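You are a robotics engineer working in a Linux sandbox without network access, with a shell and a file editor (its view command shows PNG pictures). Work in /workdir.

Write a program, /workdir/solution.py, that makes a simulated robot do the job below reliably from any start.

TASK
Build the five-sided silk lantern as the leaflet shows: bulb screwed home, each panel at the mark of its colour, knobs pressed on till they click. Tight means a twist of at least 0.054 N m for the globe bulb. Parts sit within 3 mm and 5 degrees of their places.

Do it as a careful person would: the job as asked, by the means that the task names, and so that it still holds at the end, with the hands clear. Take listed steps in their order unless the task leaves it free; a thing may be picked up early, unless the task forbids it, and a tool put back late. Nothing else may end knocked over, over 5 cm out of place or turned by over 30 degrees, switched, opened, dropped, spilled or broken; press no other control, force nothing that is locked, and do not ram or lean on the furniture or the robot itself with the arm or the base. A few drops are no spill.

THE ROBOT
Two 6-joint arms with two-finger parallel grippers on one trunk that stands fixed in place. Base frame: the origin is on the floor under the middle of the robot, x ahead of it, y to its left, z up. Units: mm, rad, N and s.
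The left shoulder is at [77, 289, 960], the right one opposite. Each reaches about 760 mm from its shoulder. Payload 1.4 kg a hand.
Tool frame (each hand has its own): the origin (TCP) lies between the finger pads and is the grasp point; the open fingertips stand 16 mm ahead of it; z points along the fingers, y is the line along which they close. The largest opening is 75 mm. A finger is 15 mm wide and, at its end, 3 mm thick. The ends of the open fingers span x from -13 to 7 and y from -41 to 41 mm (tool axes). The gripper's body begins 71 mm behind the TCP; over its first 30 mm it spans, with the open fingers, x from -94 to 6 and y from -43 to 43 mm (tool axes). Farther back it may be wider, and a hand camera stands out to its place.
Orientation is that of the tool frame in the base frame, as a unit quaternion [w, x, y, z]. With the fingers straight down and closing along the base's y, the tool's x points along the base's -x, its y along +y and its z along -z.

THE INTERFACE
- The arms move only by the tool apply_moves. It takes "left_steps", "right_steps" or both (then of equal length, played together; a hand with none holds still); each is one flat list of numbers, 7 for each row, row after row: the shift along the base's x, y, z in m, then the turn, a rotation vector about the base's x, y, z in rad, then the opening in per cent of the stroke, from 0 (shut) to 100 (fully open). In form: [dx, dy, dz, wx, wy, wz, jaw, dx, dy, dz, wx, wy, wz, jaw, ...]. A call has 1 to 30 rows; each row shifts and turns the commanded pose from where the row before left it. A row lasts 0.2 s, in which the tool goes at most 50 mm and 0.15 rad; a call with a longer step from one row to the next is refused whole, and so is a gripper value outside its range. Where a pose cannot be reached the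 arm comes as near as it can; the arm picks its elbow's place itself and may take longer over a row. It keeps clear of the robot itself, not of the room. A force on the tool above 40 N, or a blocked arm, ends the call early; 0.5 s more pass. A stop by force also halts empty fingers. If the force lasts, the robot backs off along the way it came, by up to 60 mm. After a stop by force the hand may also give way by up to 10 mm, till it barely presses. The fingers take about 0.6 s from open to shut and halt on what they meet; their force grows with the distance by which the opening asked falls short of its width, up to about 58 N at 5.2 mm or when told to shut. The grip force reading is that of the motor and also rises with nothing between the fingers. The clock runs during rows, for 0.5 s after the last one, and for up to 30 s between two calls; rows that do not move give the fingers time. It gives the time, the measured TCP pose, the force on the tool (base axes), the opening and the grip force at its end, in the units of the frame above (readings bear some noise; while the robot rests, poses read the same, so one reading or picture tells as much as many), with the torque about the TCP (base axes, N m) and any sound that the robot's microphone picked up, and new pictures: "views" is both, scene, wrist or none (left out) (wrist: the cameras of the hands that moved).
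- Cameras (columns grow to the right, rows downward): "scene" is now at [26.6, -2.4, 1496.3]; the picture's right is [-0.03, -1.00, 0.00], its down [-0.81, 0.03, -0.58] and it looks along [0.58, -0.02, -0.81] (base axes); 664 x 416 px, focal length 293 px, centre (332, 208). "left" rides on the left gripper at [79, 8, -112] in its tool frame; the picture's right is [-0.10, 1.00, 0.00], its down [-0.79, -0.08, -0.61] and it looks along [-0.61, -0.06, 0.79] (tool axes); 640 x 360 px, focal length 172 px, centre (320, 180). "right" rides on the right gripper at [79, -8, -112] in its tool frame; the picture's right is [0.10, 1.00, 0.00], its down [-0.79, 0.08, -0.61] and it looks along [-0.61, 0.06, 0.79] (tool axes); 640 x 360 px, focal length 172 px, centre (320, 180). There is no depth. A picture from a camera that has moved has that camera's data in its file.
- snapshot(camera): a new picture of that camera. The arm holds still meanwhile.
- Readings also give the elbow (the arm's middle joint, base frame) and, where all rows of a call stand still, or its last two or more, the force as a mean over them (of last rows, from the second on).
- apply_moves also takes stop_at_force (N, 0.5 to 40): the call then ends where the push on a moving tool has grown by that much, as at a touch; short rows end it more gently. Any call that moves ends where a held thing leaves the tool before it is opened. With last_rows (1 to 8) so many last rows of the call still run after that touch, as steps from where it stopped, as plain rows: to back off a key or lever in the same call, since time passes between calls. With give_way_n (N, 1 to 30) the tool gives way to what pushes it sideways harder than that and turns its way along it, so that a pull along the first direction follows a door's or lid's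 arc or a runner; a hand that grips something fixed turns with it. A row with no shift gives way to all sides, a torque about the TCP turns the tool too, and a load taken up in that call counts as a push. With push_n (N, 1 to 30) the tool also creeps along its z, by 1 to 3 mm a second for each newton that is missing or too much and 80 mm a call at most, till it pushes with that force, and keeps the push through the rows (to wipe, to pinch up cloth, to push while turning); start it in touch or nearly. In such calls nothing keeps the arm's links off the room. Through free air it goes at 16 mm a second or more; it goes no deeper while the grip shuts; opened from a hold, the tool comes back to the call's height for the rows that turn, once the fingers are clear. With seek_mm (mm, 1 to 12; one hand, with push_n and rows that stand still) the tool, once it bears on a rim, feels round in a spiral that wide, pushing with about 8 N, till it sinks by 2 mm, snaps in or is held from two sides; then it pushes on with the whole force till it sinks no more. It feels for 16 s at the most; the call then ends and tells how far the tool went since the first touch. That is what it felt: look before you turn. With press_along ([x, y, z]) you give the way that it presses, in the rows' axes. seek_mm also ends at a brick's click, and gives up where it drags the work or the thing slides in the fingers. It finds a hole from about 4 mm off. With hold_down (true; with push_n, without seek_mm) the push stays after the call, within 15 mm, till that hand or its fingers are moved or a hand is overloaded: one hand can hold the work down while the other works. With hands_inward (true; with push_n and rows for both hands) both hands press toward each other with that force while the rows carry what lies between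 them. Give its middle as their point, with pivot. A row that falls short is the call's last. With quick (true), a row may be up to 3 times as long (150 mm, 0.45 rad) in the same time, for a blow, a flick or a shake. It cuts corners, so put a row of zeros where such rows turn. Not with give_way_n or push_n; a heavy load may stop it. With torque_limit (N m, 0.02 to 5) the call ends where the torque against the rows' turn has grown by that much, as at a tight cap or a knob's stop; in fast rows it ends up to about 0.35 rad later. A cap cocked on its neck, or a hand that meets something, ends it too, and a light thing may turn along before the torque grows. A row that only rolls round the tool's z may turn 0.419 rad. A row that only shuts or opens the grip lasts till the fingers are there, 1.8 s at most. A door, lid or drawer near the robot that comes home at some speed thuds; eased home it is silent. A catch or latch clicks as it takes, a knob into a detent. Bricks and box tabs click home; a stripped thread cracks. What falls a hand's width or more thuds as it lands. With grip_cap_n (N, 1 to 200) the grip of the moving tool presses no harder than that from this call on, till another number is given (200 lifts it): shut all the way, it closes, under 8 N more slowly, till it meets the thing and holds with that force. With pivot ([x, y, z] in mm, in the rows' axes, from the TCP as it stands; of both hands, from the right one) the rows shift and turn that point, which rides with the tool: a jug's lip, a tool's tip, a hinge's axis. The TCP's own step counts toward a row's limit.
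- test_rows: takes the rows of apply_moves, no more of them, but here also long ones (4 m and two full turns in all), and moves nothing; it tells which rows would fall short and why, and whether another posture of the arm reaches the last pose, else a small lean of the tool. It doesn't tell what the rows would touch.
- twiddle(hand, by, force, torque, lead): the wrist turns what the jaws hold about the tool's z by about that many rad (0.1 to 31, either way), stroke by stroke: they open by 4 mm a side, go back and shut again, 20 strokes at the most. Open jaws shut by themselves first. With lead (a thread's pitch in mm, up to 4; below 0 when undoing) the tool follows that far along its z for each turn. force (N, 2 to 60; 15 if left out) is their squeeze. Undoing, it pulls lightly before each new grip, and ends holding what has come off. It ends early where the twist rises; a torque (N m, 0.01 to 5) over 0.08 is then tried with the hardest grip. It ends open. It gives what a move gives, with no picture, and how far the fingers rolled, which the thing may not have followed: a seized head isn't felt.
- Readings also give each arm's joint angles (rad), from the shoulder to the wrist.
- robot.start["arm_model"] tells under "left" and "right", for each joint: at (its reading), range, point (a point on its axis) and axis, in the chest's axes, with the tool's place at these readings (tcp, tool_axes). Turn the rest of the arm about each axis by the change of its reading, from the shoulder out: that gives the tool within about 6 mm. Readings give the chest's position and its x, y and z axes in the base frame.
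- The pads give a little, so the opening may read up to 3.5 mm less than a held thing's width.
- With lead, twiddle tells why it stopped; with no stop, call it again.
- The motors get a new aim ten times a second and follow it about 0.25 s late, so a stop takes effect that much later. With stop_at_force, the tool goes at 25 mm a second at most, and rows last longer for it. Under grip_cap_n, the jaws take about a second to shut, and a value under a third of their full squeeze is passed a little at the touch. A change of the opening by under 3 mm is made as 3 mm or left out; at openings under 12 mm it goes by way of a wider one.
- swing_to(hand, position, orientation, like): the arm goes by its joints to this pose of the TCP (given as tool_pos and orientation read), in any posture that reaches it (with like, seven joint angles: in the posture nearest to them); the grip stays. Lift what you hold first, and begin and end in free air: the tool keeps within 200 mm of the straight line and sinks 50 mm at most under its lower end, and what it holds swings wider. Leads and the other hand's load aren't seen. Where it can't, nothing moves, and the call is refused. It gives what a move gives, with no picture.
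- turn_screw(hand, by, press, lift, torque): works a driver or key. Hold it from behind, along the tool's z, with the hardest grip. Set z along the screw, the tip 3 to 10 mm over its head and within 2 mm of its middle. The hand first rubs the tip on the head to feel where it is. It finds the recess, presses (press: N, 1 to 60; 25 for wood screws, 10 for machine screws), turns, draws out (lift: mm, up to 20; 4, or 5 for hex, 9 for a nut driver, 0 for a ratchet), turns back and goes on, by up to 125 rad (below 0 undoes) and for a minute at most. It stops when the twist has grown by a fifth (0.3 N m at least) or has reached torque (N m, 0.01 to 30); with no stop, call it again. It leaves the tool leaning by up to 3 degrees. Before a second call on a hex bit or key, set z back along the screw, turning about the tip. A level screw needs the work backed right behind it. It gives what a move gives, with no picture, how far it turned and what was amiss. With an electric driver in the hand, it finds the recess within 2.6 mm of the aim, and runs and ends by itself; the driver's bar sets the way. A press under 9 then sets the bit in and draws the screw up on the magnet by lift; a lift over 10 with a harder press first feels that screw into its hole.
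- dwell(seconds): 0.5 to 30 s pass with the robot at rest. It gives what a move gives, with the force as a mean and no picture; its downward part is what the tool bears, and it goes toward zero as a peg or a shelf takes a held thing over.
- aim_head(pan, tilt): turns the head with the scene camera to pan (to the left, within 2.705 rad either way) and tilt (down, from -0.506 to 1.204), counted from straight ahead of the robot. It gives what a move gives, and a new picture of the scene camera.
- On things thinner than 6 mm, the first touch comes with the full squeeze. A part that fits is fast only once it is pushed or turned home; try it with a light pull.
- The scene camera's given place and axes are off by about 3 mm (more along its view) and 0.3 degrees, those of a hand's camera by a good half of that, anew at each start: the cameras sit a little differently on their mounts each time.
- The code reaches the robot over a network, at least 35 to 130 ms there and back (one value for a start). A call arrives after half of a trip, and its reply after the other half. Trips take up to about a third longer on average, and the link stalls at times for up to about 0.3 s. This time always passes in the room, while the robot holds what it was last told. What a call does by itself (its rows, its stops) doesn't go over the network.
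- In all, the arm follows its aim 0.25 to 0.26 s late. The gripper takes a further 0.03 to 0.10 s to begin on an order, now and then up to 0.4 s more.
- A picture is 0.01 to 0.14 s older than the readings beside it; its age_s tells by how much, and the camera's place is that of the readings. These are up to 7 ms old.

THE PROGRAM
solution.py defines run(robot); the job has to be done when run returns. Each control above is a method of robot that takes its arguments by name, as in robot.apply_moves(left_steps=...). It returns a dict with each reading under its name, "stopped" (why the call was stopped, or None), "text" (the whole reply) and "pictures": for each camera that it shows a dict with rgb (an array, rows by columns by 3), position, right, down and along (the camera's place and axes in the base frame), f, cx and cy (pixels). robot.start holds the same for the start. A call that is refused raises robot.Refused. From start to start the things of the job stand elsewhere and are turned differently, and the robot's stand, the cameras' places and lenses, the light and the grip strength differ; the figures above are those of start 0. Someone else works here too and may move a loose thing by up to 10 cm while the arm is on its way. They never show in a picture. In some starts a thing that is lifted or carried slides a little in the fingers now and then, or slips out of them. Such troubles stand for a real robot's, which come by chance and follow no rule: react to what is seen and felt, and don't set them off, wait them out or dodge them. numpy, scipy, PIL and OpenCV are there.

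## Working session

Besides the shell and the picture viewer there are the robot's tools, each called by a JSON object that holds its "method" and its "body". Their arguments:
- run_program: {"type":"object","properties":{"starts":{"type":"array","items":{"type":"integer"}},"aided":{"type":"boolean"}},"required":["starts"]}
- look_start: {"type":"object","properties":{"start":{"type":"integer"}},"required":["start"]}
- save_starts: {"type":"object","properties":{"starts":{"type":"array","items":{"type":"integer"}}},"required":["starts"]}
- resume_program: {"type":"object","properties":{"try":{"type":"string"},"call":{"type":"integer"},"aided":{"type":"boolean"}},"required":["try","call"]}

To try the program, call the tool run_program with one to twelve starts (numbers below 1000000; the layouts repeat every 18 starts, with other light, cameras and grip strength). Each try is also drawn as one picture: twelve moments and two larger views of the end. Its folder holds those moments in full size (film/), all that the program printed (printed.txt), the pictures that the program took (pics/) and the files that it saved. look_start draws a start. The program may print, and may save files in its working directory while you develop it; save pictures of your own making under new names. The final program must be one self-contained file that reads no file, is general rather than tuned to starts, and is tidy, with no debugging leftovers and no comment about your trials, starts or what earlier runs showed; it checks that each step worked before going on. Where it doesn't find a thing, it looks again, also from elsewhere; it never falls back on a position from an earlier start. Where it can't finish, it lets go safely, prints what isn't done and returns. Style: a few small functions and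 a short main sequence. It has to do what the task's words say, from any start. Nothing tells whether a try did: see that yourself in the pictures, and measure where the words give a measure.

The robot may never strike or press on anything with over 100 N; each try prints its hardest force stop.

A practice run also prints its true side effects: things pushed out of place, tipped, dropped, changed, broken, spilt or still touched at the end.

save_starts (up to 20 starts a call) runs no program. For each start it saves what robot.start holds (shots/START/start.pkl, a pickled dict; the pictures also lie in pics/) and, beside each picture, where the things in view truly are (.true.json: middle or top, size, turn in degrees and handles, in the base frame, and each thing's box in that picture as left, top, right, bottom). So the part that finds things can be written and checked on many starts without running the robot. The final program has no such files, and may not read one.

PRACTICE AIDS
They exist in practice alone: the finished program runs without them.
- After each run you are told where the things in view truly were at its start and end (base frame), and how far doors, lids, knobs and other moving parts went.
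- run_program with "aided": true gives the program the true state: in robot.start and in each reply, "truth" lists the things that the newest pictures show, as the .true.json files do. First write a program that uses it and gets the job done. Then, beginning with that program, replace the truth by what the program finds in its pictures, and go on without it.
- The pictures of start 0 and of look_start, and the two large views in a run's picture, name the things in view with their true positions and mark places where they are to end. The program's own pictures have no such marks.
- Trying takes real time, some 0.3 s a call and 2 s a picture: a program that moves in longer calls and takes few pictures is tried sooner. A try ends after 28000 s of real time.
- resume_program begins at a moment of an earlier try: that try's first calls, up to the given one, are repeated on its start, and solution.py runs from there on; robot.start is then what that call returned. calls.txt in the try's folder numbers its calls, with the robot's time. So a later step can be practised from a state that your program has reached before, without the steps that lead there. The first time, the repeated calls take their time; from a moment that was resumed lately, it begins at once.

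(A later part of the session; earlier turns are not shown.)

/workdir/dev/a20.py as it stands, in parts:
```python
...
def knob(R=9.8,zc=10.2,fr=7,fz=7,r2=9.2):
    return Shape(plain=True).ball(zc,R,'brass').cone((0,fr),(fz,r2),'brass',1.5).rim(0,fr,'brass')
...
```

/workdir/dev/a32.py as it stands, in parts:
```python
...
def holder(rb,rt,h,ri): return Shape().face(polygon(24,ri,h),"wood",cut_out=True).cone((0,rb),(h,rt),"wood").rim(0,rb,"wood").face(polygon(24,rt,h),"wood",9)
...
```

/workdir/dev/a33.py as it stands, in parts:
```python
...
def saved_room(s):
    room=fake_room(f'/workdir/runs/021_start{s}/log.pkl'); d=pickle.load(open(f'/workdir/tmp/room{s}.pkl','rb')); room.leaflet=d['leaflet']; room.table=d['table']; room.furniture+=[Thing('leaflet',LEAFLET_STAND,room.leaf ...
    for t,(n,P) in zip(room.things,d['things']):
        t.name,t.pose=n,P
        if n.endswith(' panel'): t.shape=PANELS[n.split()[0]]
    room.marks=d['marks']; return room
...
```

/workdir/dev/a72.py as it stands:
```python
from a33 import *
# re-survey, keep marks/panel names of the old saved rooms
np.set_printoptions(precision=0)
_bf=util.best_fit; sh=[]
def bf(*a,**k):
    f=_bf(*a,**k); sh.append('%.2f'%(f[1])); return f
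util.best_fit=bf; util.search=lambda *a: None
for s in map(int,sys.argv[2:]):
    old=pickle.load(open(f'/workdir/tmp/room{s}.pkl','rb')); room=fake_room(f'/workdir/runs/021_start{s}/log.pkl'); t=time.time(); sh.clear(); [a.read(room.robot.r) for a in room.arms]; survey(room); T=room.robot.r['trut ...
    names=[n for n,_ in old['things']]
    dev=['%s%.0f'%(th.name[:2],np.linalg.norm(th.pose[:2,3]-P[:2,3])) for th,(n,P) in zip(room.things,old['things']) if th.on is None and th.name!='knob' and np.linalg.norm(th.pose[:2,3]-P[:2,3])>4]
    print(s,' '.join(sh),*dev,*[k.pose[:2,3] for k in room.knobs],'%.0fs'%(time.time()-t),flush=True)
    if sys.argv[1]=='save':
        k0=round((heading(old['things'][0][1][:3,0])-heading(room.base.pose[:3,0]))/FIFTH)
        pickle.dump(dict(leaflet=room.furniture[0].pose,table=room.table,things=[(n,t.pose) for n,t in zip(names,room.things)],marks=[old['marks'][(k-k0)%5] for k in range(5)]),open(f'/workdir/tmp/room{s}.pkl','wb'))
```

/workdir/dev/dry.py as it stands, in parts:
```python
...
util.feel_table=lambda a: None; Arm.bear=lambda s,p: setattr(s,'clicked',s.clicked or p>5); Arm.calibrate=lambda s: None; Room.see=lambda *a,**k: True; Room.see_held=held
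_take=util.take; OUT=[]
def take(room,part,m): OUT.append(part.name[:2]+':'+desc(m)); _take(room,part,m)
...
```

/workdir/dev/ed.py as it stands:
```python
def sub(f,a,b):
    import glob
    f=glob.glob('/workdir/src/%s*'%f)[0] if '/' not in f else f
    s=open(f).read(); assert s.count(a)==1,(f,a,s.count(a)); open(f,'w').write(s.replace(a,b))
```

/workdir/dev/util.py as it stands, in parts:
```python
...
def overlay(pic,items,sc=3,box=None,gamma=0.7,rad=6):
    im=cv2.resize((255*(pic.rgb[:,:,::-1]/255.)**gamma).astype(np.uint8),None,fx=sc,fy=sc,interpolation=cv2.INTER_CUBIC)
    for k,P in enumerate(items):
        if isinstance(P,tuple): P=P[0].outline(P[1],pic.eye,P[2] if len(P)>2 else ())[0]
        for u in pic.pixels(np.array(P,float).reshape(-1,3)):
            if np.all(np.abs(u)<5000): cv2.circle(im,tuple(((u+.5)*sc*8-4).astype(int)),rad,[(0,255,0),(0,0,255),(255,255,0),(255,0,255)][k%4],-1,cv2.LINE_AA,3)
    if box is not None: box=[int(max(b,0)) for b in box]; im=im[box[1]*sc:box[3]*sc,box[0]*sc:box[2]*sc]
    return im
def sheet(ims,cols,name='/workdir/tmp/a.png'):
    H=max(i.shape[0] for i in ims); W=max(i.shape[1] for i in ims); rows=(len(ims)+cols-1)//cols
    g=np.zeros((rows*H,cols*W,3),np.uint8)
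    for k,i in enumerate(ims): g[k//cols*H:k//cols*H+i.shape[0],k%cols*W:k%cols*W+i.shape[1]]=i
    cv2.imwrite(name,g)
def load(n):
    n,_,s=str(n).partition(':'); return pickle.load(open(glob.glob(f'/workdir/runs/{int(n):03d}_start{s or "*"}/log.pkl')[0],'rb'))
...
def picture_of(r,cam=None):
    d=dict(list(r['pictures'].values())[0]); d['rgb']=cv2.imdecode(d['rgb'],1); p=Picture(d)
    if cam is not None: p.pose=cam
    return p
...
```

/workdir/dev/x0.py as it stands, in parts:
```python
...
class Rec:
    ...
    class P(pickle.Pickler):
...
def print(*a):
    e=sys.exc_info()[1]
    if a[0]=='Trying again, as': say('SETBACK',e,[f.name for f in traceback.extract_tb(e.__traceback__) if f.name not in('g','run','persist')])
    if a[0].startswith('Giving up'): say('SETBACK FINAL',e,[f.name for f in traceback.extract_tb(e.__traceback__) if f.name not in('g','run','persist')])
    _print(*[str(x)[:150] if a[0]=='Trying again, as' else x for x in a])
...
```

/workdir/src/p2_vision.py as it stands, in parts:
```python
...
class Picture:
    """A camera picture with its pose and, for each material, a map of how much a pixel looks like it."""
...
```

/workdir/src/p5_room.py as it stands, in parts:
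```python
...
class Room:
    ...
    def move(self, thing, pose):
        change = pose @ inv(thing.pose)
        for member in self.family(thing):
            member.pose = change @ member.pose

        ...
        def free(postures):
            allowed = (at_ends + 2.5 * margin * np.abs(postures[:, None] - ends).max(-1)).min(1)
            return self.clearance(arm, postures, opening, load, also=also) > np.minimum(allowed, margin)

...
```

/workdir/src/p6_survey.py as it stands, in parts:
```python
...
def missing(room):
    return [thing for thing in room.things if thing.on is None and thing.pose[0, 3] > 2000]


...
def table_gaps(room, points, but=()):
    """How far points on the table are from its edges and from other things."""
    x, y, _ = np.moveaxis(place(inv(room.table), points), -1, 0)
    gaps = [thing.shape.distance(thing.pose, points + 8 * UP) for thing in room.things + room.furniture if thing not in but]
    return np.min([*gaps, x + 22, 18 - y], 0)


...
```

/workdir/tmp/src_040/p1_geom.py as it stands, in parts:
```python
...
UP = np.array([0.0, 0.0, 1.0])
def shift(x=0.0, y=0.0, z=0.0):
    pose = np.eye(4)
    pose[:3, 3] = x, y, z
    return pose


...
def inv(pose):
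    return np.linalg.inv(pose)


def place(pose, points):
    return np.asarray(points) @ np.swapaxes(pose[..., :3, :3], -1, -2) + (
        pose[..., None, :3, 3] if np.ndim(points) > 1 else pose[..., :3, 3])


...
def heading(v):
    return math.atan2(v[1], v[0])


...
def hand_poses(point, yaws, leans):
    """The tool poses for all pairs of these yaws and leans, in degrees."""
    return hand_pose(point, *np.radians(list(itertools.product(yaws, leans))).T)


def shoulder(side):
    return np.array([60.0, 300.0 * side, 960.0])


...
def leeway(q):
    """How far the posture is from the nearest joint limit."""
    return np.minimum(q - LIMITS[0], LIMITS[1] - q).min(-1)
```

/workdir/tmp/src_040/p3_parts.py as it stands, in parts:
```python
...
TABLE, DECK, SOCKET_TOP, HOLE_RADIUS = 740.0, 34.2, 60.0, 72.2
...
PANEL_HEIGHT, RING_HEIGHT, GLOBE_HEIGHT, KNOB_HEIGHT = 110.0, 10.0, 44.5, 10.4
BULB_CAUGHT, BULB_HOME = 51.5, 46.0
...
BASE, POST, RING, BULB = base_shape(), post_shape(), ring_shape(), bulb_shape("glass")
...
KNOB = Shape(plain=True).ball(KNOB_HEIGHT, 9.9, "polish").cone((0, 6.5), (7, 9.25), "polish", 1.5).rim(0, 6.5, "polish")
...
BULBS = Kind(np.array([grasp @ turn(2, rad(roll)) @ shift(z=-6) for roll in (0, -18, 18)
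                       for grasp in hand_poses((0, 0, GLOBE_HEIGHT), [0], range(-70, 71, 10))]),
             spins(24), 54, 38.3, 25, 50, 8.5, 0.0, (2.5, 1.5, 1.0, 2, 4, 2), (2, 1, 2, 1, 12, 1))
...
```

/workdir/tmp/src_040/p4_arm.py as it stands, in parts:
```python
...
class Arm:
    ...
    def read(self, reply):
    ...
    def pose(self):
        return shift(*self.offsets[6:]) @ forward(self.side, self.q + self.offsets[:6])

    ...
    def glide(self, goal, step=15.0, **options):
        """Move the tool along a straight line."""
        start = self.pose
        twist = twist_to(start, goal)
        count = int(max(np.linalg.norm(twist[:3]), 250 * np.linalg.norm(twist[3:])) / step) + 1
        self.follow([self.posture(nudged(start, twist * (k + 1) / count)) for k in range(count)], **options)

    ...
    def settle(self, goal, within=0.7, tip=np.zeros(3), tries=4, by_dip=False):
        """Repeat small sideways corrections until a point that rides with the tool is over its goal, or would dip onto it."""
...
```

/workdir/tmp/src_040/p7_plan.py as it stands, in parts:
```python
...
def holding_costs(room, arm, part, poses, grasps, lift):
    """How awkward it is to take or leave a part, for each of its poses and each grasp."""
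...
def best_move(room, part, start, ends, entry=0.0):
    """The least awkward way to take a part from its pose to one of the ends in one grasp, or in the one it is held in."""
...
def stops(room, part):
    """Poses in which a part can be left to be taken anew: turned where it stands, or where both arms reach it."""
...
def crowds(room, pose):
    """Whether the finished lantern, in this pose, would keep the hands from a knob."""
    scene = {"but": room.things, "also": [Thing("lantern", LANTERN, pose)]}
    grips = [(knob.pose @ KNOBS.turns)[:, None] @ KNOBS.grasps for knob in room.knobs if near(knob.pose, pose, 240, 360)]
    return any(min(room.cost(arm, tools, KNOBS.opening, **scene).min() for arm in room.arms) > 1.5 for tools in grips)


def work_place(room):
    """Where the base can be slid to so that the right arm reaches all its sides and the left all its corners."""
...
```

```bash
cd /workdir/dev; export OMP_NUM_THREADS=1; sed -i "s/f=_bf(\*a,\*\*k); sh.append('%.2f'%(f\[1\]))/f=_bf(*a,**k); sh.append('%.2f'%(f[0]))/" a72.py a33.py; cat >> dry.py <<'E'
E
python - <<'E'
s=open('dry.py').read()
s=s.replace("_take=util.take;","util.enter=lambda room,arm,host,at,h: (arm.glide(host.pose@at@inv(arm.hold),6),arm.settle(host.pose@at@inv(arm.hold),.5))\n_take=util.take;")
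open('dry.py','w').write(s)
E
(python dry.py 0 1 2 3 4 5 6 7 8 > ../tmp/d1.txt 2>&1 &  python dry.py 9 10 11 12 13 14 15 16 17 > ../tmp/d2.txt 2>&1; wait); cat ../tmp/d1.txt ../tmp/d2.txt | cut -c1-520
```

```text
0 bu:l0.8(33>50) po:r0.9(30>30) po:r0.9(40>40) po:r0.8(30>30) po:r0.7(30>30) po:r0.5(30>30) po:r0.4(30>30) ye:r1.1(10>10) bl:r1.1(40>40) gr:r0.4(20>20) re:r0.4(20>20) pu:r0.5(30>30) ri:l0.4(30>30) kn:r0.8(10>10) kn:r0.6(0>0) kn:l0.9(20>20) kn:l1.6(40>40) kn:l2.5(40>40) calls 260 23s
1 bu:l0.8(24>50) po:r0.5(20>20) po:r0.3(20>20) po:r0.2(10>10) po:r0.4(20>20) po:r0.2(10>10) po:r0.1(10>10) ye:r0.8(30>30) bl:r0.9(30>30) gr:r1.5(30>30) re:r0.3(10>10) pu:r0.4(20>20) ri:r0.2(10>10) kn:r0.8(10>10) kn:l0.9(20>20) kn:r1.0(10>10) kn:l1.2(20>20) !!no grasp takes the knob to its place ['set_knob', 'build_in', 'bring', 'next_move'] calls 242 24s
2 bu:l0.9(51>20) po:r0.3(0>0) po:r0.3(20>20) po:r0.4(20>20) po:r0.3(20>20) po:r0.2(20>20) ye:r0.4(20>20) bl:r0.3(10>10) gr:r0.3(10>10) re:r0.5(20>20) pu:r0.4(10>10) ri:r0.2(10>10) kn:r0.5(0>0) kn:l0.9(20>20) kn:r0.5(0>0) kn:r0.5(0>0) kn:l1.8(40>40) calls 247 36s
3 bu:l0.7(30>40) po:r0.1(0>0) po:r0.2(10>10) po:r0.2(10>10) po:r0.2(10>10) po:r0.2(10>10) ye:r0.4(10>10) bl:r0.5(20>20) gr:r0.3(10>10) re:r0.3(10>10) pu:r0.4(10>10) ri:r0.2(10>10) kn:l0.7(10>10) kn:r0.7(0>0) !!no way for the right arm ['set_knob', 'build_in', 'bring', 'take', 'take', 'close_in', 'go', 'travel'] calls 202 36s
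4 bu:l2.2(28>70) po:r0.5(20>20) po:r0.6(30>30) po:r0.5(20>20) po:r0.5(30>30) po:r0.4(20>20) po:r0.3(20>20) ye:r1.3(20>20) bl:r1.5(50>50) gr:r0.4(20>20) re:r0.4(20>20) pu:r0.6(30>30) ri:l0.2(10>10) kn:l0.7(10>10) kn:l0.6(10>10) kn:l0.9(20>20) kn:r0.9(20>20) kn:l1.9(40>40) !!no way for the left arm ['set_knob', 'build_in', 'bring', 'put', 'go', 'travel'] calls 255 53s
5 !!no grasp takes the bulb to its place ['set_bulb', 'build_in', 'bring', 'next_move'] calls 15 5s
6 bu:l0.6(21>50) po:r0.1(0>0) po:r0.2(10>10) po:r0.2(10>10) po:r0.2(10>10) po:r0.1(10>10) ye:r0.5(20>20) bl:r0.4(10>10) gr:r0.4(20>20) re:r0.3(10>10) pu:r0.3(10>10) ri:r0.2(10>10) kn:l0.7(10>10) kn:l1.2(20>20) kn:r1.2(20>20) kn:r0.5(0>0) kn:r1.2(20>20) calls 242 23s
7 bu:l0.6(31>40) po:r1.1(20>20) po:r0.4(20>20) po:r0.3(20>20) po:r0.3(20>20) po:r0.2(20>20) ye:r0.4(20>20) bl:r0.3(10>10) gr:r0.3(10>10) re:r0.6(30>30) pu:r0.5(10>10) ri:l0.3(20>20) kn:r0.5(0>0) kn:l0.7(10>10) kn:l1.2(30>30) kn:r0.9(20>20) kn:r1.2(30>30) calls 247 29s
8 bu:l2.1(14>70) po:r0.1(0>0) po:r0.1(0>0) po:r0.2(10>10) po:r0.1(0>0) po:r0.1(0>0) ye:r0.5(10>10) bl:r0.4(20>20) gr:r0.3(10>10) re:r0.3(10>10) pu:r0.3(10>10) ri:r0.2(10>10) kn:r0.5(0>0) kn:r0.5(0>0) kn:r0.7(10>10) kn:r1.0(20>20) kn:l1.6(40>40) !!no way for the left arm ['set_knob', 'build_in', 'bring', 'put', 'go', 'travel'] calls 237 36s
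9 bu:l0.8(33>50) po:r0.6(20>20) po:r0.4(20>20) po:r0.5(30>30) po:r0.3(20>20) po:r0.3(20>20) po:r0.2(20>20) ye:r0.8(30>30) bl:r0.6(10>10) gr:r0.4(20>20) re:r0.3(10>10) pu:r0.3(10>10) ri:l0.3(20>20) kn:l0.7(10>10) kn:r0.5(0>0) kn:r0.8(10>10) kn:l1.2(30>30) kn:l1.6(40>40) calls 260 40s
10 bu:l0.7(41>30) po:r0.3(20>20) po:r0.2(0>0) po:r0.2(10>10) po:r0.2(10>10) po:r0.1(10>10) ye:r0.3(10>10) bl:r0.6(30>30) gr:r0.5(10>10) re:r0.4(20>20) pu:r0.3(10>10) ri:l0.2(10>10) kn:l0.5(0>0) kn:l0.6(10>10) kn:r0.5(0>0) kn:r0.8(0>0) kn:l0.7(10>10) calls 248 30s
11 bu:l0.6(31>40) po:r2.3(0>0) po:r0.3(20>20) po:r0.4(20>20) po:r0.3(20>20) po:r0.2(20>20) ye:r0.5(10>10) bl:r0.6(30>30) gr:r0.3(10>10) re:r0.3(10>10) pu:r0.4(20>20) ri:l0.4(30>30) kn:l0.9(20>20) kn:r0.6(0>0) kn:r0.5(0>0) kn:r0.6(0>0) kn:l1.7(40>40) !!no way for the left arm ['set_knob', 'build_in', 'bring', 'put', 'go', 'travel'] calls 242 49s
12 bu:l0.8(17>60) po:r0.3(20>20) po:r0.2(0>0) po:r0.2(10>10) po:r0.2(10>10) po:r0.1(0>0) ye:r0.7(20>20) pu:r1.4(30>30) gr:r0.4(10>10) re:r0.3(10>10) bl:r0.5(20>20) ri:l0.1(0>0) kn:l0.5(0>0) kn:l1.2(20>20) kn:l0.6(0>0) kn:l1.2(20>20) kn:l1.2(20>20) calls 242 51s
13 bu:l0.8(39>40) po:r0.1(0>0) po:r0.2(10>10) po:r0.1(0>0) po:r0.2(0>0) po:r0.1(10>10) ye:r0.4(10>10) bl:r0.3(10>10) gr:r0.3(10>10) re:r0.5(20>20) pu:r0.4(10>10) ri:r0.2(0>0) kn:r0.5(0>0) kn:r0.5(0>0) kn:l1.3(20>20) kn:r1.2(20>20) kn:r0.7(0>0) calls 241 30s
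14 bu:l0.8(17>60) po:r0.2(0>0) po:r0.3(10>10) po:r0.2(10>10) po:r0.3(20>20) po:r0.2(20>20) ye:r0.3(10>10) bl:r0.5(30>30) gr:r0.4(10>10) re:r0.4(20>20) pu:r0.3(10>10) ri:l0.3(20>20) kn:l0.7(10>10) kn:r0.5(0>0) kn:r0.5(0>0) kn:l0.9(20>20) kn:r0.5(0>0) calls 248 28s
15 bu:l0.8(11>60) po:r0.1(0>0) po:r0.2(10>10) po:r0.2(10>10) po:r0.2(0>0) po:r0.1(0>0) ye:r0.4(20>20) bl:r0.4(10>10) gr:r0.5(20>20) re:r0.3(10>10) pu:r0.3(10>10) ri:l0.2(10>10) kn:l0.6(10>10) kn:l1.0(10>10) kn:l0.9(20>20) kn:l0.9(20>20) kn:r1.2(20>20) calls 243 24s
16 bu:l0.6(30>40) po:r0.5(20>20) po:r0.4(20>20) po:r0.4(20>20) po:r0.4(20>20) po:r0.4(20>20) po:r0.2(20>20) ye:r0.6(10>10) bl:r0.8(30>30) gr:r0.3(10>10) re:r0.3(10>10) pu:r0.4(20>20) ri:l0.3(20>20) kn:l0.8(10>10) kn:l0.9(20>20) kn:l1.2(30>30) kn:r0.5(0>0) kn:r0.8(10>10) calls 258 29s
17 !!no grasp takes the bulb to its place ['set_bulb', 'build_in', 'bring', 'next_move'] calls 17 2s
```

```bash
cd /workdir/dev; export OMP_NUM_THREADS=1; cat > a77.py <<'E'
from a33 import *
np.set_printoptions(precision=1)
for s in map(int,sys.argv[1:]):
    room=saved_room(s); b=room.bulb; base=room.base
    room.move(base,work_place(room))
    g=place(b.pose,GLOBE_HEIGHT*UP); ax=b.pose[:3,2]
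    out=[s,'globe',g[:2],'cap dir %.0f'%math.degrees(heading(-ax)),'holder',room.holder.pose[:2,3]-g[:2],'gap %.0f'%table_gaps(room,g[None]*[1,1,0]+TABLE*UP,[b])[0]]
    for arm in room.arms:
        picks=holding_costs(room,arm,b,b.pose@BULBS.turns,BULBS.grasps,BULBS.lift).min(0)
        puts=holding_costs(room,arm,b,base.pose@shift(z=BULB_CAUGHT)@BULBS.turns,BULBS.grasps,16).min(0)
        out+=[arm.name,'r%.0f az%.0f'%(np.linalg.norm((g-shoulder(arm.side))[:2]),math.degrees(heading(g-shoulder(arm.side)))),'pick %.1f (%d)'%(picks.min(),np.isfinite(picks).sum()),'both %.1f'%(picks+puts).min()]
    print(*out)
    if len(sys.argv)<4:
        for st in stops(room,b): print('   stop',st[:2,3],'%.0f'%math.degrees(heading(-st[:3,2])),'%.1f'%best_move(room,b,b.pose,st).cost,'%.1f'%best_move(room,b,st,base.pose@shift(z=BULB_CAUGHT),8.5).cost)
E
python a77.py $(seq 0 17); python a77.py 5 17
```

```text
0 globe [570.1 347.5] cap dir 116 holder [-60.2 -11.2] gap 36 left r512 az5 pick 0.1 (10) both 0.8 right r824 az52 pick inf (0) both inf
1 globe [399.8 306.3] cap dir 155 holder [-42.2 -25.9] gap 25 left r340 az1 pick 0.1 (6) both 0.8 right r695 az61 pick 2.5 (1) both 3.4
2 globe [448.  241.6] cap dir 71 holder [-44.1  13. ] gap 21 left r392 az-9 pick 0.7 (9) both 0.9 right r666 az54 pick 0.8 (2) both 0.9
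3 globe [290.7 286.8] cap dir -54 holder [64.3 -1.6] gap 39 left r231 az-3 pick 0.1 (18) both 0.7 right r631 az69 pick inf (0) both inf
4 globe [498.9 435.4] cap dir -75 holder [51.3 12.8] gap 28 left r459 az17 pick 1.4 (1) both 2.2 right r856 az59 pick inf (0) both inf
5 globe [461.  307.1] cap dir -87 holder [-48.1 -19.9] gap 27 left r401 az1 pick inf (0) both inf right r728 az57 pick inf (0) both inf
6 globe [304.4 277.2] cap dir 155 holder [56.6  8.3] gap 33 left r245 az-5 pick 0.0 (12) both 0.6 right r627 az67 pick 0.3 (18) both 0.9
7 globe [539.2 334.8] cap dir 89 holder [-83.8   2.4] gap 56 left r480 az4 pick 0.1 (24) both 0.6 right r795 az53 pick inf (0) both inf
8 globe [281.2 293.1] cap dir 5 holder [83.3 -7.1] gap 59 left r221 az-2 pick 0.1 (3) both 2.1 right r633 az70 pick 0.9 (3) both 3.0
9 globe [517.2 405.5] cap dir 96 holder [-47.8  10.1] gap 24 left r469 az13 pick 0.4 (7) both 0.8 right r841 az57 pick inf (0) both inf
10 globe [381.7 367.7] cap dir -32 holder [50.  14.4] gap 27 left r329 az12 pick 0.1 (26) both 0.7 right r741 az64 pick inf (0) both inf
11 globe [538.7 294.5] cap dir 80 holder [-75.1 -12.2] gap 51 left r479 az-1 pick 0.1 (21) both 0.6 right r763 az51 pick inf (0) both inf
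12 globe [438.7 482.1] cap dir -28 holder [-80.1 -38.7] gap 55 left r420 az26 pick 0.1 (9) both 0.8 right r869 az64 pick inf (0) both inf
13 globe [313.7 300.6] cap dir 124 holder [-46.5 -15.8] gap 24 left r254 az0 pick 0.4 (12) both 0.8 right r652 az67 pick 0.7 (4) both 1.3
14 globe [336.7 401.6] cap dir 155 holder [ 82.8 -60.5] gap 34 left r295 az20 pick 0.1 (11) both 0.8 right r754 az68 pick inf (0) both inf
15 globe [434.  385.1] cap dir -168 holder [-68.4   4.6] gap 44 left r384 az13 pick 0.0 (6) both 0.8 right r781 az61 pick inf (0) both inf
16 globe [546.2 333.4] cap dir 1 holder [-81.6  48.4] gap 68 left r487 az4 pick 0.1 (19) both 0.5 right r799 az52 pick inf (0) both inf
17 globe [585.2 424.4] cap dir -113 holder [-74.3  11.8] gap 51 left r540 az13 pick inf (0) both inf right r895 az54 pick inf (0) both inf
5 globe [461.  307.1] cap dir -87 holder [-48.1 -19.9] gap 27 left r401 az1 pick inf (0) both inf right r728 az57 pick inf (0) both inf
   stop [ 480.2 -160. ] -180 inf inf
   stop [ 495.1 -185.8] -120 inf 0.9
   stop [ 524.9 -185.8] -60 inf 0.6
   stop [ 539.8 -160. ] -0 inf 0.5
   stop [ 524.9 -134.2] 60 inf 0.6
   stop [ 495.1 -134.2] 120 inf 0.8
   stop [ 480.2 -100. ] -180 inf inf
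   stop [ 495.1 -125.8] -120 inf 0.7
   stop [ 524.9 -125.8] -60 inf 0.6
   stop [ 539.8 -100. ] -0 inf 0.6
   stop [524.9 -74.2] 60 inf 0.5
   stop [495.1 -74.2] 120 inf 0.7
17 globe [585.2 424.4] cap dir -113 holder [-74.3  11.8] gap 51 left r540 az13 pick inf (0) both inf right r895 az54 pick inf (0) both inf
```

```bash
cd /workdir/dev; export OMP_NUM_THREADS=1; cat > t.py <<'E'
from ed import sub
sub('p3', '''for roll in (0, -18, 18)
                       for grasp in hand_poses((0, 0, GLOBE_HEIGHT), [0], range(-70, 71, 10))]),''', '''for roll in (0, -15, 15, -30, 30)
                       for grasp in hand_poses((0, 0, GLOBE_HEIGHT), [0], range(-100, 101, 10))]),''')
sub('p7', '''    points = sorted(points, key=lambda point: np.linalg.norm(point - shoulder(-1)))[:6:3]
''', '''    points = sorted(points, key=lambda point: np.linalg.norm(point - shoulder(-np.sign(point[1] + 1))))[:6:3]
''')
sub('p5', '''        random, nodes, blocked = self.random, ends, set()
        for scatter in (0.0, 0.12, 0.25, 0.4, 0.6):
            fresh = ends[0] + random.uniform(-0.1, 1.1, (150, 1)) * (goal - ends[0]) + random.normal(0, scatter, (150, 6))
            fresh = fresh[leeway(fresh) > 0.05][:150 * (scatter > 0)]
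            nodes = np.r_[nodes, fresh[free(fresh)]] if len(fresh) else nodes
''', '''        random, nodes, blocked = self.random, ends, set()
        lifted = [[swing, end[1] - rise, *end[2:]] for end in ends for swing in ends[:, 0] for rise in (0, 0.12, 0.3, 0.5)]
        scattered = [ends[0] + random.uniform(-0.1, 1.1, (150, 1)) * (goal - ends[0]) + random.normal(0, scatter, (150, 6))
                     for scatter in (0.12, 0.25, 0.4, 0.6)]
        for fresh in (np.array(lifted), *scattered):
            nodes = np.r_[nodes, fresh[(leeway(fresh) > 0.05) & free(fresh)]]
''')
sub('p9', '''    """Press the knob that has most room round it on the pin that suits it best."""
    def space(knob):
        return (knob in [arm.held for arm in room.arms], knob not in missing(room),
                table_gaps(room, knob.pose[None, :3, 3], [knob])[0])
''', '''    """Press a knob on the pin that suits it best: first those with room round them, and those that only one arm reaches."""
    def urgency(knob):
        return (knob in [arm.held for arm in room.arms], knob not in missing(room),
                min(table_gaps(room, knob.pose[None, :3, 3], [knob])[0], 22), np.linalg.norm(knob.pose[:3, 3] - shoulder(-1)))
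''')
sub('p9','key=space','key=urgency')
E
python t.py; cat > a78.py <<'E'
from a33 import *
np.set_printoptions(precision=0)
for s in map(int,sys.argv[1:]):
    room=saved_room(s); P=work_place(room)
    print(s,'base',room.base.pose[:2,3],'->',P[:2,3],crowds(room,P),*[k.pose[:2,3] for k in room.knobs])
E
python a78.py $(seq 0 17); (python dry.py 0 1 2 3 4 5 6 7 8 > ../tmp/d1.txt 2>&1 &  python dry.py 9 10 11 12 13 14 15 16 17 > ../tmp/d2.txt 2>&1; wait); cat ../tmp/d1.txt ../tmp/d2.txt | sed 's/ po:.*ri:/ .. ri:/' | cut -c1-520
```

```text
0 base [538. -43.] -> [ 432. -100.] False [357. 332.] [464. 225.] [458. 172.] [380. 137.] [362.  31.]
1 base [ 386. -119.] -> [408. -92.] False [283. 276.] [ 185. -128.] [233.  56.] [239. 147.] [227. 203.]
2 base [ 388. -173.] -> [ 344. -148.] False [323. -28.] [338.  27.] [281.  41.] [327. 240.] [314. 146.]
3 base [ 339. -151.] -> [ 328. -132.] False [193. 256.] [255.  10.] [205.  63.] [265. 196.] [259. 110.]
4 base [479.  45.] -> [400. -12.] False [398. 378.] [323.  64.] [449. 416.] [300. 185.] [335. 126.]
5 base [ 394. -104.] -> [ 352. -116.] False [272.  34.] [343.  52.] [312. 216.] [345. 112.] [277.  98.]
6 base [ 332. -131.] -> [ 332. -131.] False [237. 283.] [293. 180.] [265.  60.] [208. 137.] [223.  35.]
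7 base [469. -82.] -> [ 384. -100.] False [306. 258.] [350. 256.] [350. 165.] [390. 172.] [329. 111.]
8 base [386. -97.] -> [ 320. -188.] False [255. -87.] [253. -24.] [246. 216.] [246.  74.] [242. 154.]
9 base [440. -29.] -> [392. -92.] False [384. 134.] [320. 386.] [376. 384.] [377. 227.] [322. 115.]
10 base [438. -10.] -> [336. -52.] False [332. 138.] [322. 255.] [260. 185.] [310.  80.] [278. 327.]
11 base [ 484. -123.] -> [ 392. -148.] False [329. -58.] [371.   7.] [351. 141.] [336. 305.] [351.  74.]
12 base [346.  70.] -> [280.  36.] False [218. 345.] [244. 464.] [239. 245.] [201. 141.] [190. 235.]
13 base [ 330. -141.] -> [ 328. -132.] False [209. 304.] [226.  91.] [274.  64.] [256.  17.] [242. 136.]
14 base [ 432. -100.] -> [ 352. -116.] False [361. 336.] [292. 237.] [299.  66.] [329. 123.] [249.  64.]
15 base [401.  -7.] -> [328. -84.] False [297. 210.] [302. 263.] [270. 370.] [226. 223.] [200.  80.]
16 base [421. -34.] -> [392. -92.] False [395. 289.] [395. 187.] [325. 243.] [374. 129.] [332. 140.]
17 base [459.  17.] -> [432.  20.] False [441. 473.] [415. 165.] [390. 277.] [432. 248.] [358. 194.]
0 bu:l0.8(33>50) .. ri:l0.4(30>30) kn:l0.9(20>20) kn:l0.9(20>20) kn:l1.6(40>40) kn:r0.9(20>20) kn:r1.0(20>20) calls 258 17s
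1 bu:l0.7(24>50) .. ri:r0.2(10>10) kn:l0.9(20>20) kn:l1.2(20>20) kn:r0.9(10>10) kn:r0.9(10>10) kn:l1.2(20>20) !!no way for the left arm ['set_knob', 'build_in', 'bring', 'take', 'take', 'close_in', 'go', 'travel'] calls 240 29s
2 bu:l0.7(42>30) .. ri:r0.2(10>10) kn:l0.9(20>20) kn:r0.5(0>0) kn:r0.5(0>0) kn:r0.5(0>0) kn:l1.8(40>40) calls 248 13s
3 bu:l0.7(30>40) .. ri:r0.2(10>10) kn:l1.2(20>20) kn:r0.8(10>10) kn:r0.5(0>0) kn:r1.2(20>20) kn:r0.7(10>10) calls 243 14s
4 bu:l1.6(30>80) .. ri:l0.2(10>10) kn:l0.6(10>10) kn:l0.6(10>10) kn:r0.9(20>20) kn:r1.0(20>20) kn:l1.9(40>40) calls 261 31s
5 bu:l0.5(30>29) bu:r0.7(24>50) .. ri:l0.3(20>20) kn:l0.7(10>10) kn:r0.5(0>0) kn:r0.5(0>0) kn:r0.6(0>0) kn:r0.6(10>10) calls 253 21s
6 bu:l0.6(21>50) .. ri:r0.2(10>10) kn:l0.9(10>10) kn:r0.8(10>10) kn:r1.2(20>20) kn:r0.5(0>0) kn:r1.2(20>20) calls 243 15s
7 bu:l0.6(42>30) .. ri:l0.3(20>20) kn:l0.7(10>10) kn:l0.9(20>20) kn:l1.2(30>30) kn:r0.9(20>20) kn:r0.6(10>10) calls 247 12s
8 bu:l1.7(14>70) .. ri:r0.2(10>10) kn:r1.0(20>20) kn:r0.7(10>10) kn:r0.5(0>0) kn:r0.5(0>0) kn:l1.6(40>40) calls 242 33s
9 bu:l0.7(24>50) .. ri:l0.3(20>20) kn:l0.7(10>10) kn:l0.9(20>20) kn:l1.2(30>30) kn:r0.8(10>10) kn:r0.6(10>10) calls 260 13s
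10 bu:l0.7(41>30) .. ri:l0.2(10>10) kn:l0.5(0>0) kn:l0.6(10>10) kn:l0.7(10>10) kn:r0.5(0>0) kn:r0.8(0>0) calls 246 14s
11 bu:l0.6(31>40) .. ri:l0.4(30>30) kn:l0.9(20>20) kn:r0.6(0>0) kn:r0.5(0>0) kn:r0.6(0>0) kn:l1.7(40>40) !!no way for the left arm ['set_knob', 'build_in', 'bring', 'put', 'go', 'travel'] calls 242 30s
12 bu:l0.8(33>50) .. ri:l0.1(0>0) kn:l0.5(0>0) kn:l1.2(20>20) kn:l0.6(0>0) kn:l1.2(20>20) kn:l1.3(20>20) calls 242 25s
13 bu:l0.8(33>40) .. ri:r0.2(0>0) kn:l1.3(20>20) kn:r0.6(0>0) kn:r1.2(20>20) kn:r0.5(0>0) kn:r0.6(0>0) calls 242 13s
14 bu:l0.8(24>50) .. ri:l0.3(20>20) kn:l0.7(10>10) kn:l0.9(20>20) kn:r0.5(0>0) kn:r0.5(0>0) kn:r0.7(10>10) calls 246 12s
15 bu:l0.8(11>60) .. ri:l0.2(10>10) kn:l0.6(10>10) kn:l0.6(10>10) kn:l0.9(20>20) kn:r1.4(20>20) kn:r1.2(20>20) calls 245 14s
16 bu:l0.6(30>40) .. ri:l0.3(20>20) kn:l0.8(10>10) kn:l0.9(20>20) kn:l1.2(30>30) kn:r0.7(0>0) kn:r0.7(0>0) calls 255 14s
17 bu:l1.3(17>80) !!no way for the right arm ['screw_bulb', 'go', 'travel'] calls 30 6s
```

```bash
cd /workdir/dev; export OMP_NUM_THREADS=1; cat > a79.py <<'E'
from a33 import *
# top views of layouts with the work place
ims=[]
for s in map(int,sys.argv[1:]):
    room=saved_room(s); P=work_place(room); im=np.full((330,480,3),255,np.uint8)
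    px=lambda p: np.c_[(600-p[:,1])*.4,(800-p[:,0])*.45*.89].astype(np.int32)
    def draw(shape,pose,col,th=1): cv2.polylines(im,[cv2.convexHull(px(place(pose,np.array(shape.corners))))],True,col,th)
    for t in room.things+room.furniture[:1]: draw(t.shape,t.pose,(0,0,0))
    draw(BASE,P,(0,0,255),2)
    cv2.polylines(im,[px(place(room.table,np.array([[360,0,0],[0,0,0],[0,-960,0],[360,-960,0],[360,-495,0],[700,-495,0]])))],False,(0,150,0))
    cv2.polylines(im,[px(np.array([[160,430],[160,-430]]))],False,(255,0,0))
    for sd in(-1,1): cv2.circle(im,tuple(px(shoulder(sd)[None])[0]),int(465*.4),(200,200,200))
    cv2.putText(im,str(s),(5,20),0,.7,(0,0,0)); ims.append(im)
sheet(ims,3)
E
python a79.py 17 12 4 1 11 8
```

```text
(no output)
```

View /workdir/tmp/a.png

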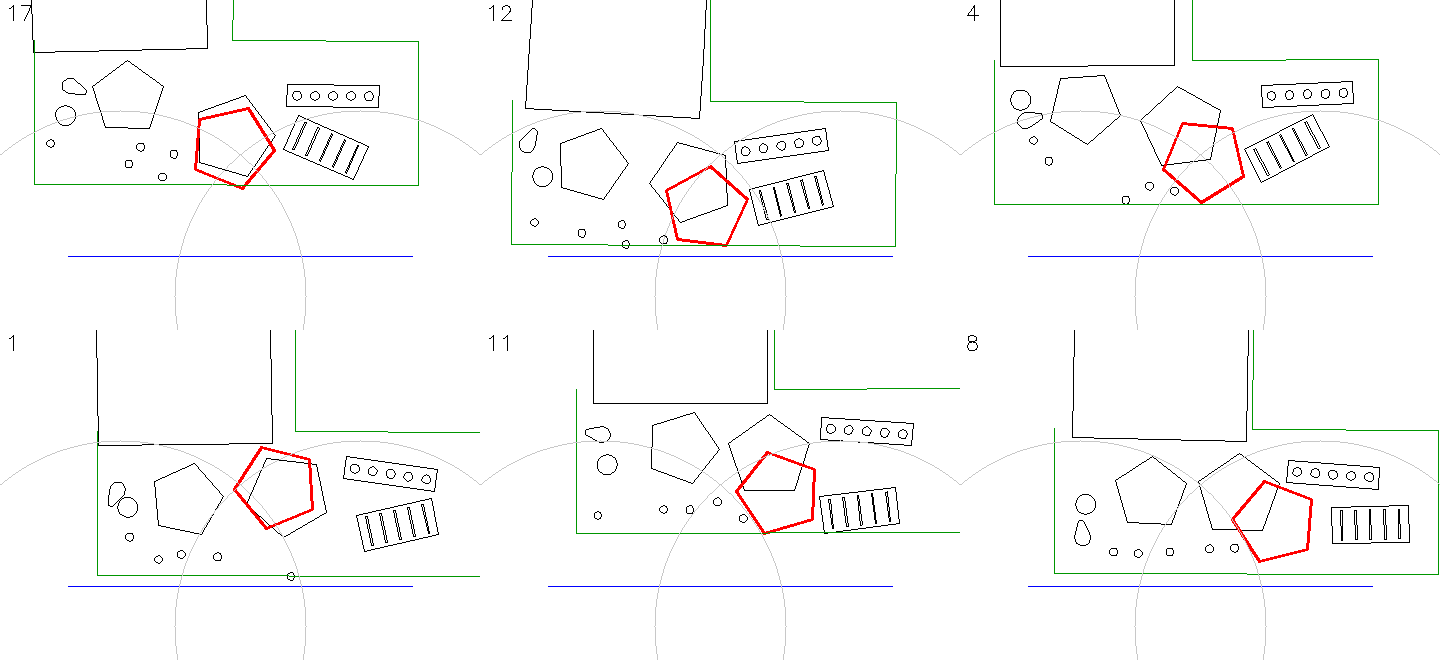

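```bash
cd /workdir/dev; export OMP_NUM_THREADS=1; python - <<'E'
from a33 import *
room=saved_room(1); pic=picture_of(room.robot.r)
im=overlay(pic,[(KNOB,k.pose) for k in room.knobs],3,(170,170,480,330),rad=4); sheet([im],1)
print([ (t['name'],t['centre']) for t in room.robot.r['truth'] if 'knob' in t['name']])
for run in ('40:0','40:2','40:6','40:7','40:9','40:10'):
    L=load(run); out=[]; on=False
    for r in L:
        if r.get('kw',{}).get('grip_cap_n') in (8,12): out.append('|'); on=True
        elif on and 'follow' in r and r['right_opening']<42 and r['right_opening']>36: out.append('%d'%round(100*r['right_wrist_torque'][2]))
        if on and r['call']=='snapshot': break
    print(run,*out)
E
```

```text
Traceback (most recent call last):
  File "<stdin>", line 2, in <module>
  File "/workdir/dev/util.py", line 58, in picture_of
    d=dict(list(r['pictures'].values())[0]); d['rgb']=cv2.imdecode(d['rgb'],1); p=Picture(d)
                                                      ~~~~~~~~~~~~^^^^^^^^^^^^
cv2.error: OpenCV(4.12.0) /io/opencv/modules/imgcodecs/src/loadsave.cpp:1268: error: (-215:Assertion failed) buf.checkVector(1, CV_8U) > 0 in function 'imdecode_'
```

View /workdir/tmp/a.png

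```text
The path /workdir/tmp/a.png does not exist. Please provide a valid path.
```

```bash
cd /workdir/dev; export OMP_NUM_THREADS=1; python - <<'E'
from a33 import *
room=saved_room(1); pic=Picture(room.robot.r['pictures']['scene'])
im=overlay(pic,[(KNOB,k.pose) for k in room.knobs],3,(150,200,480,350),rad=3); sheet([im],1)
print([ (t['name'],t['centre']) for t in room.robot.r['truth'] if 'knob' in t['name']])
for run in ('40:0','40:2','40:6','40:7','40:9','40:10'):
    L=load(run); out=[]; on=False
    for r in L:
        if r.get('kw',{}).get('grip_cap_n') in (8,12): out.append('|'); on=True
        elif on and 'follow' in r and r['right_opening']<42 and r['right_opening']>36: out.append('%d'%round(100*r['right_wrist_torque'][2]))
        if on and r['call']=='snapshot': break
    print(run,*out)
E
```

```text
[('brass ball knob', [189.0, -122.0, 750.0]), ('brass ball knob', [241.0, 152.0, 750.0]), ('brass ball knob', [236.0, 61.0, 750.0])]
40:0 | 1 6 6 4 4 1 0 3 1 7 | 4 3 2 3 2 5 7 3 8 3 | 3 6 3 3 2 3 3 -3 6 4 | 3 0 3 -1 1 3 6 2 2 2 | 4 4 -2 7 12 9 22 11
40:2 | 1 4 2 3 5 1 3 2 -3 4 | 4 2 4 6 5 5 4 3 3 1 | -3 0 4 4 2 6 2 4 3 0 | 3 1 4 2 2 5 2 1 -2 4 | 5 6 1 4 11 12
40:6 | 0 4 1 2 7 5 4 3 0 2 | -2 6 -1 6 2 2 5 5 3 5 | 3 1 2 4 2 -2 3 2 6 4 | 5 2 3 1 1 4 4 4 6 3 | 7 5 6 7 15 9 23 6 23 11
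40:7 | 5 5 2 2 2 4 0 5 1 2 | 2 1 1 4 7 5 5 2 2 4 | 1 5 3 3 6 2 4 1 5 4 | 3 3 2 1 3 0 5 0 3 4 | 2 1 1 6 13 24
40:9 | 2 1 1 4 2 4 2 1 5 0 | 2 5 2 4 1 3 6 5 5 4 | 4 4 2 1 2 2 4 4 2 -1 | 5 1 4 2 1 2 5 4 4 0 | 6 1 1 8 17 3 20 8 19 5 | 23 3 15 7 19 6 20 2 20 8 | 36 15
40:10 | 2 3 4 6 2 0 3 6 3 3 | 6 0 3 3 5 7 2 3 2 4 | 7 7 2 6 3 3 5 -1 2 4 | 0 2 3 5 5 6 3 4 5 0 | 5 3 4 3 13 24
```

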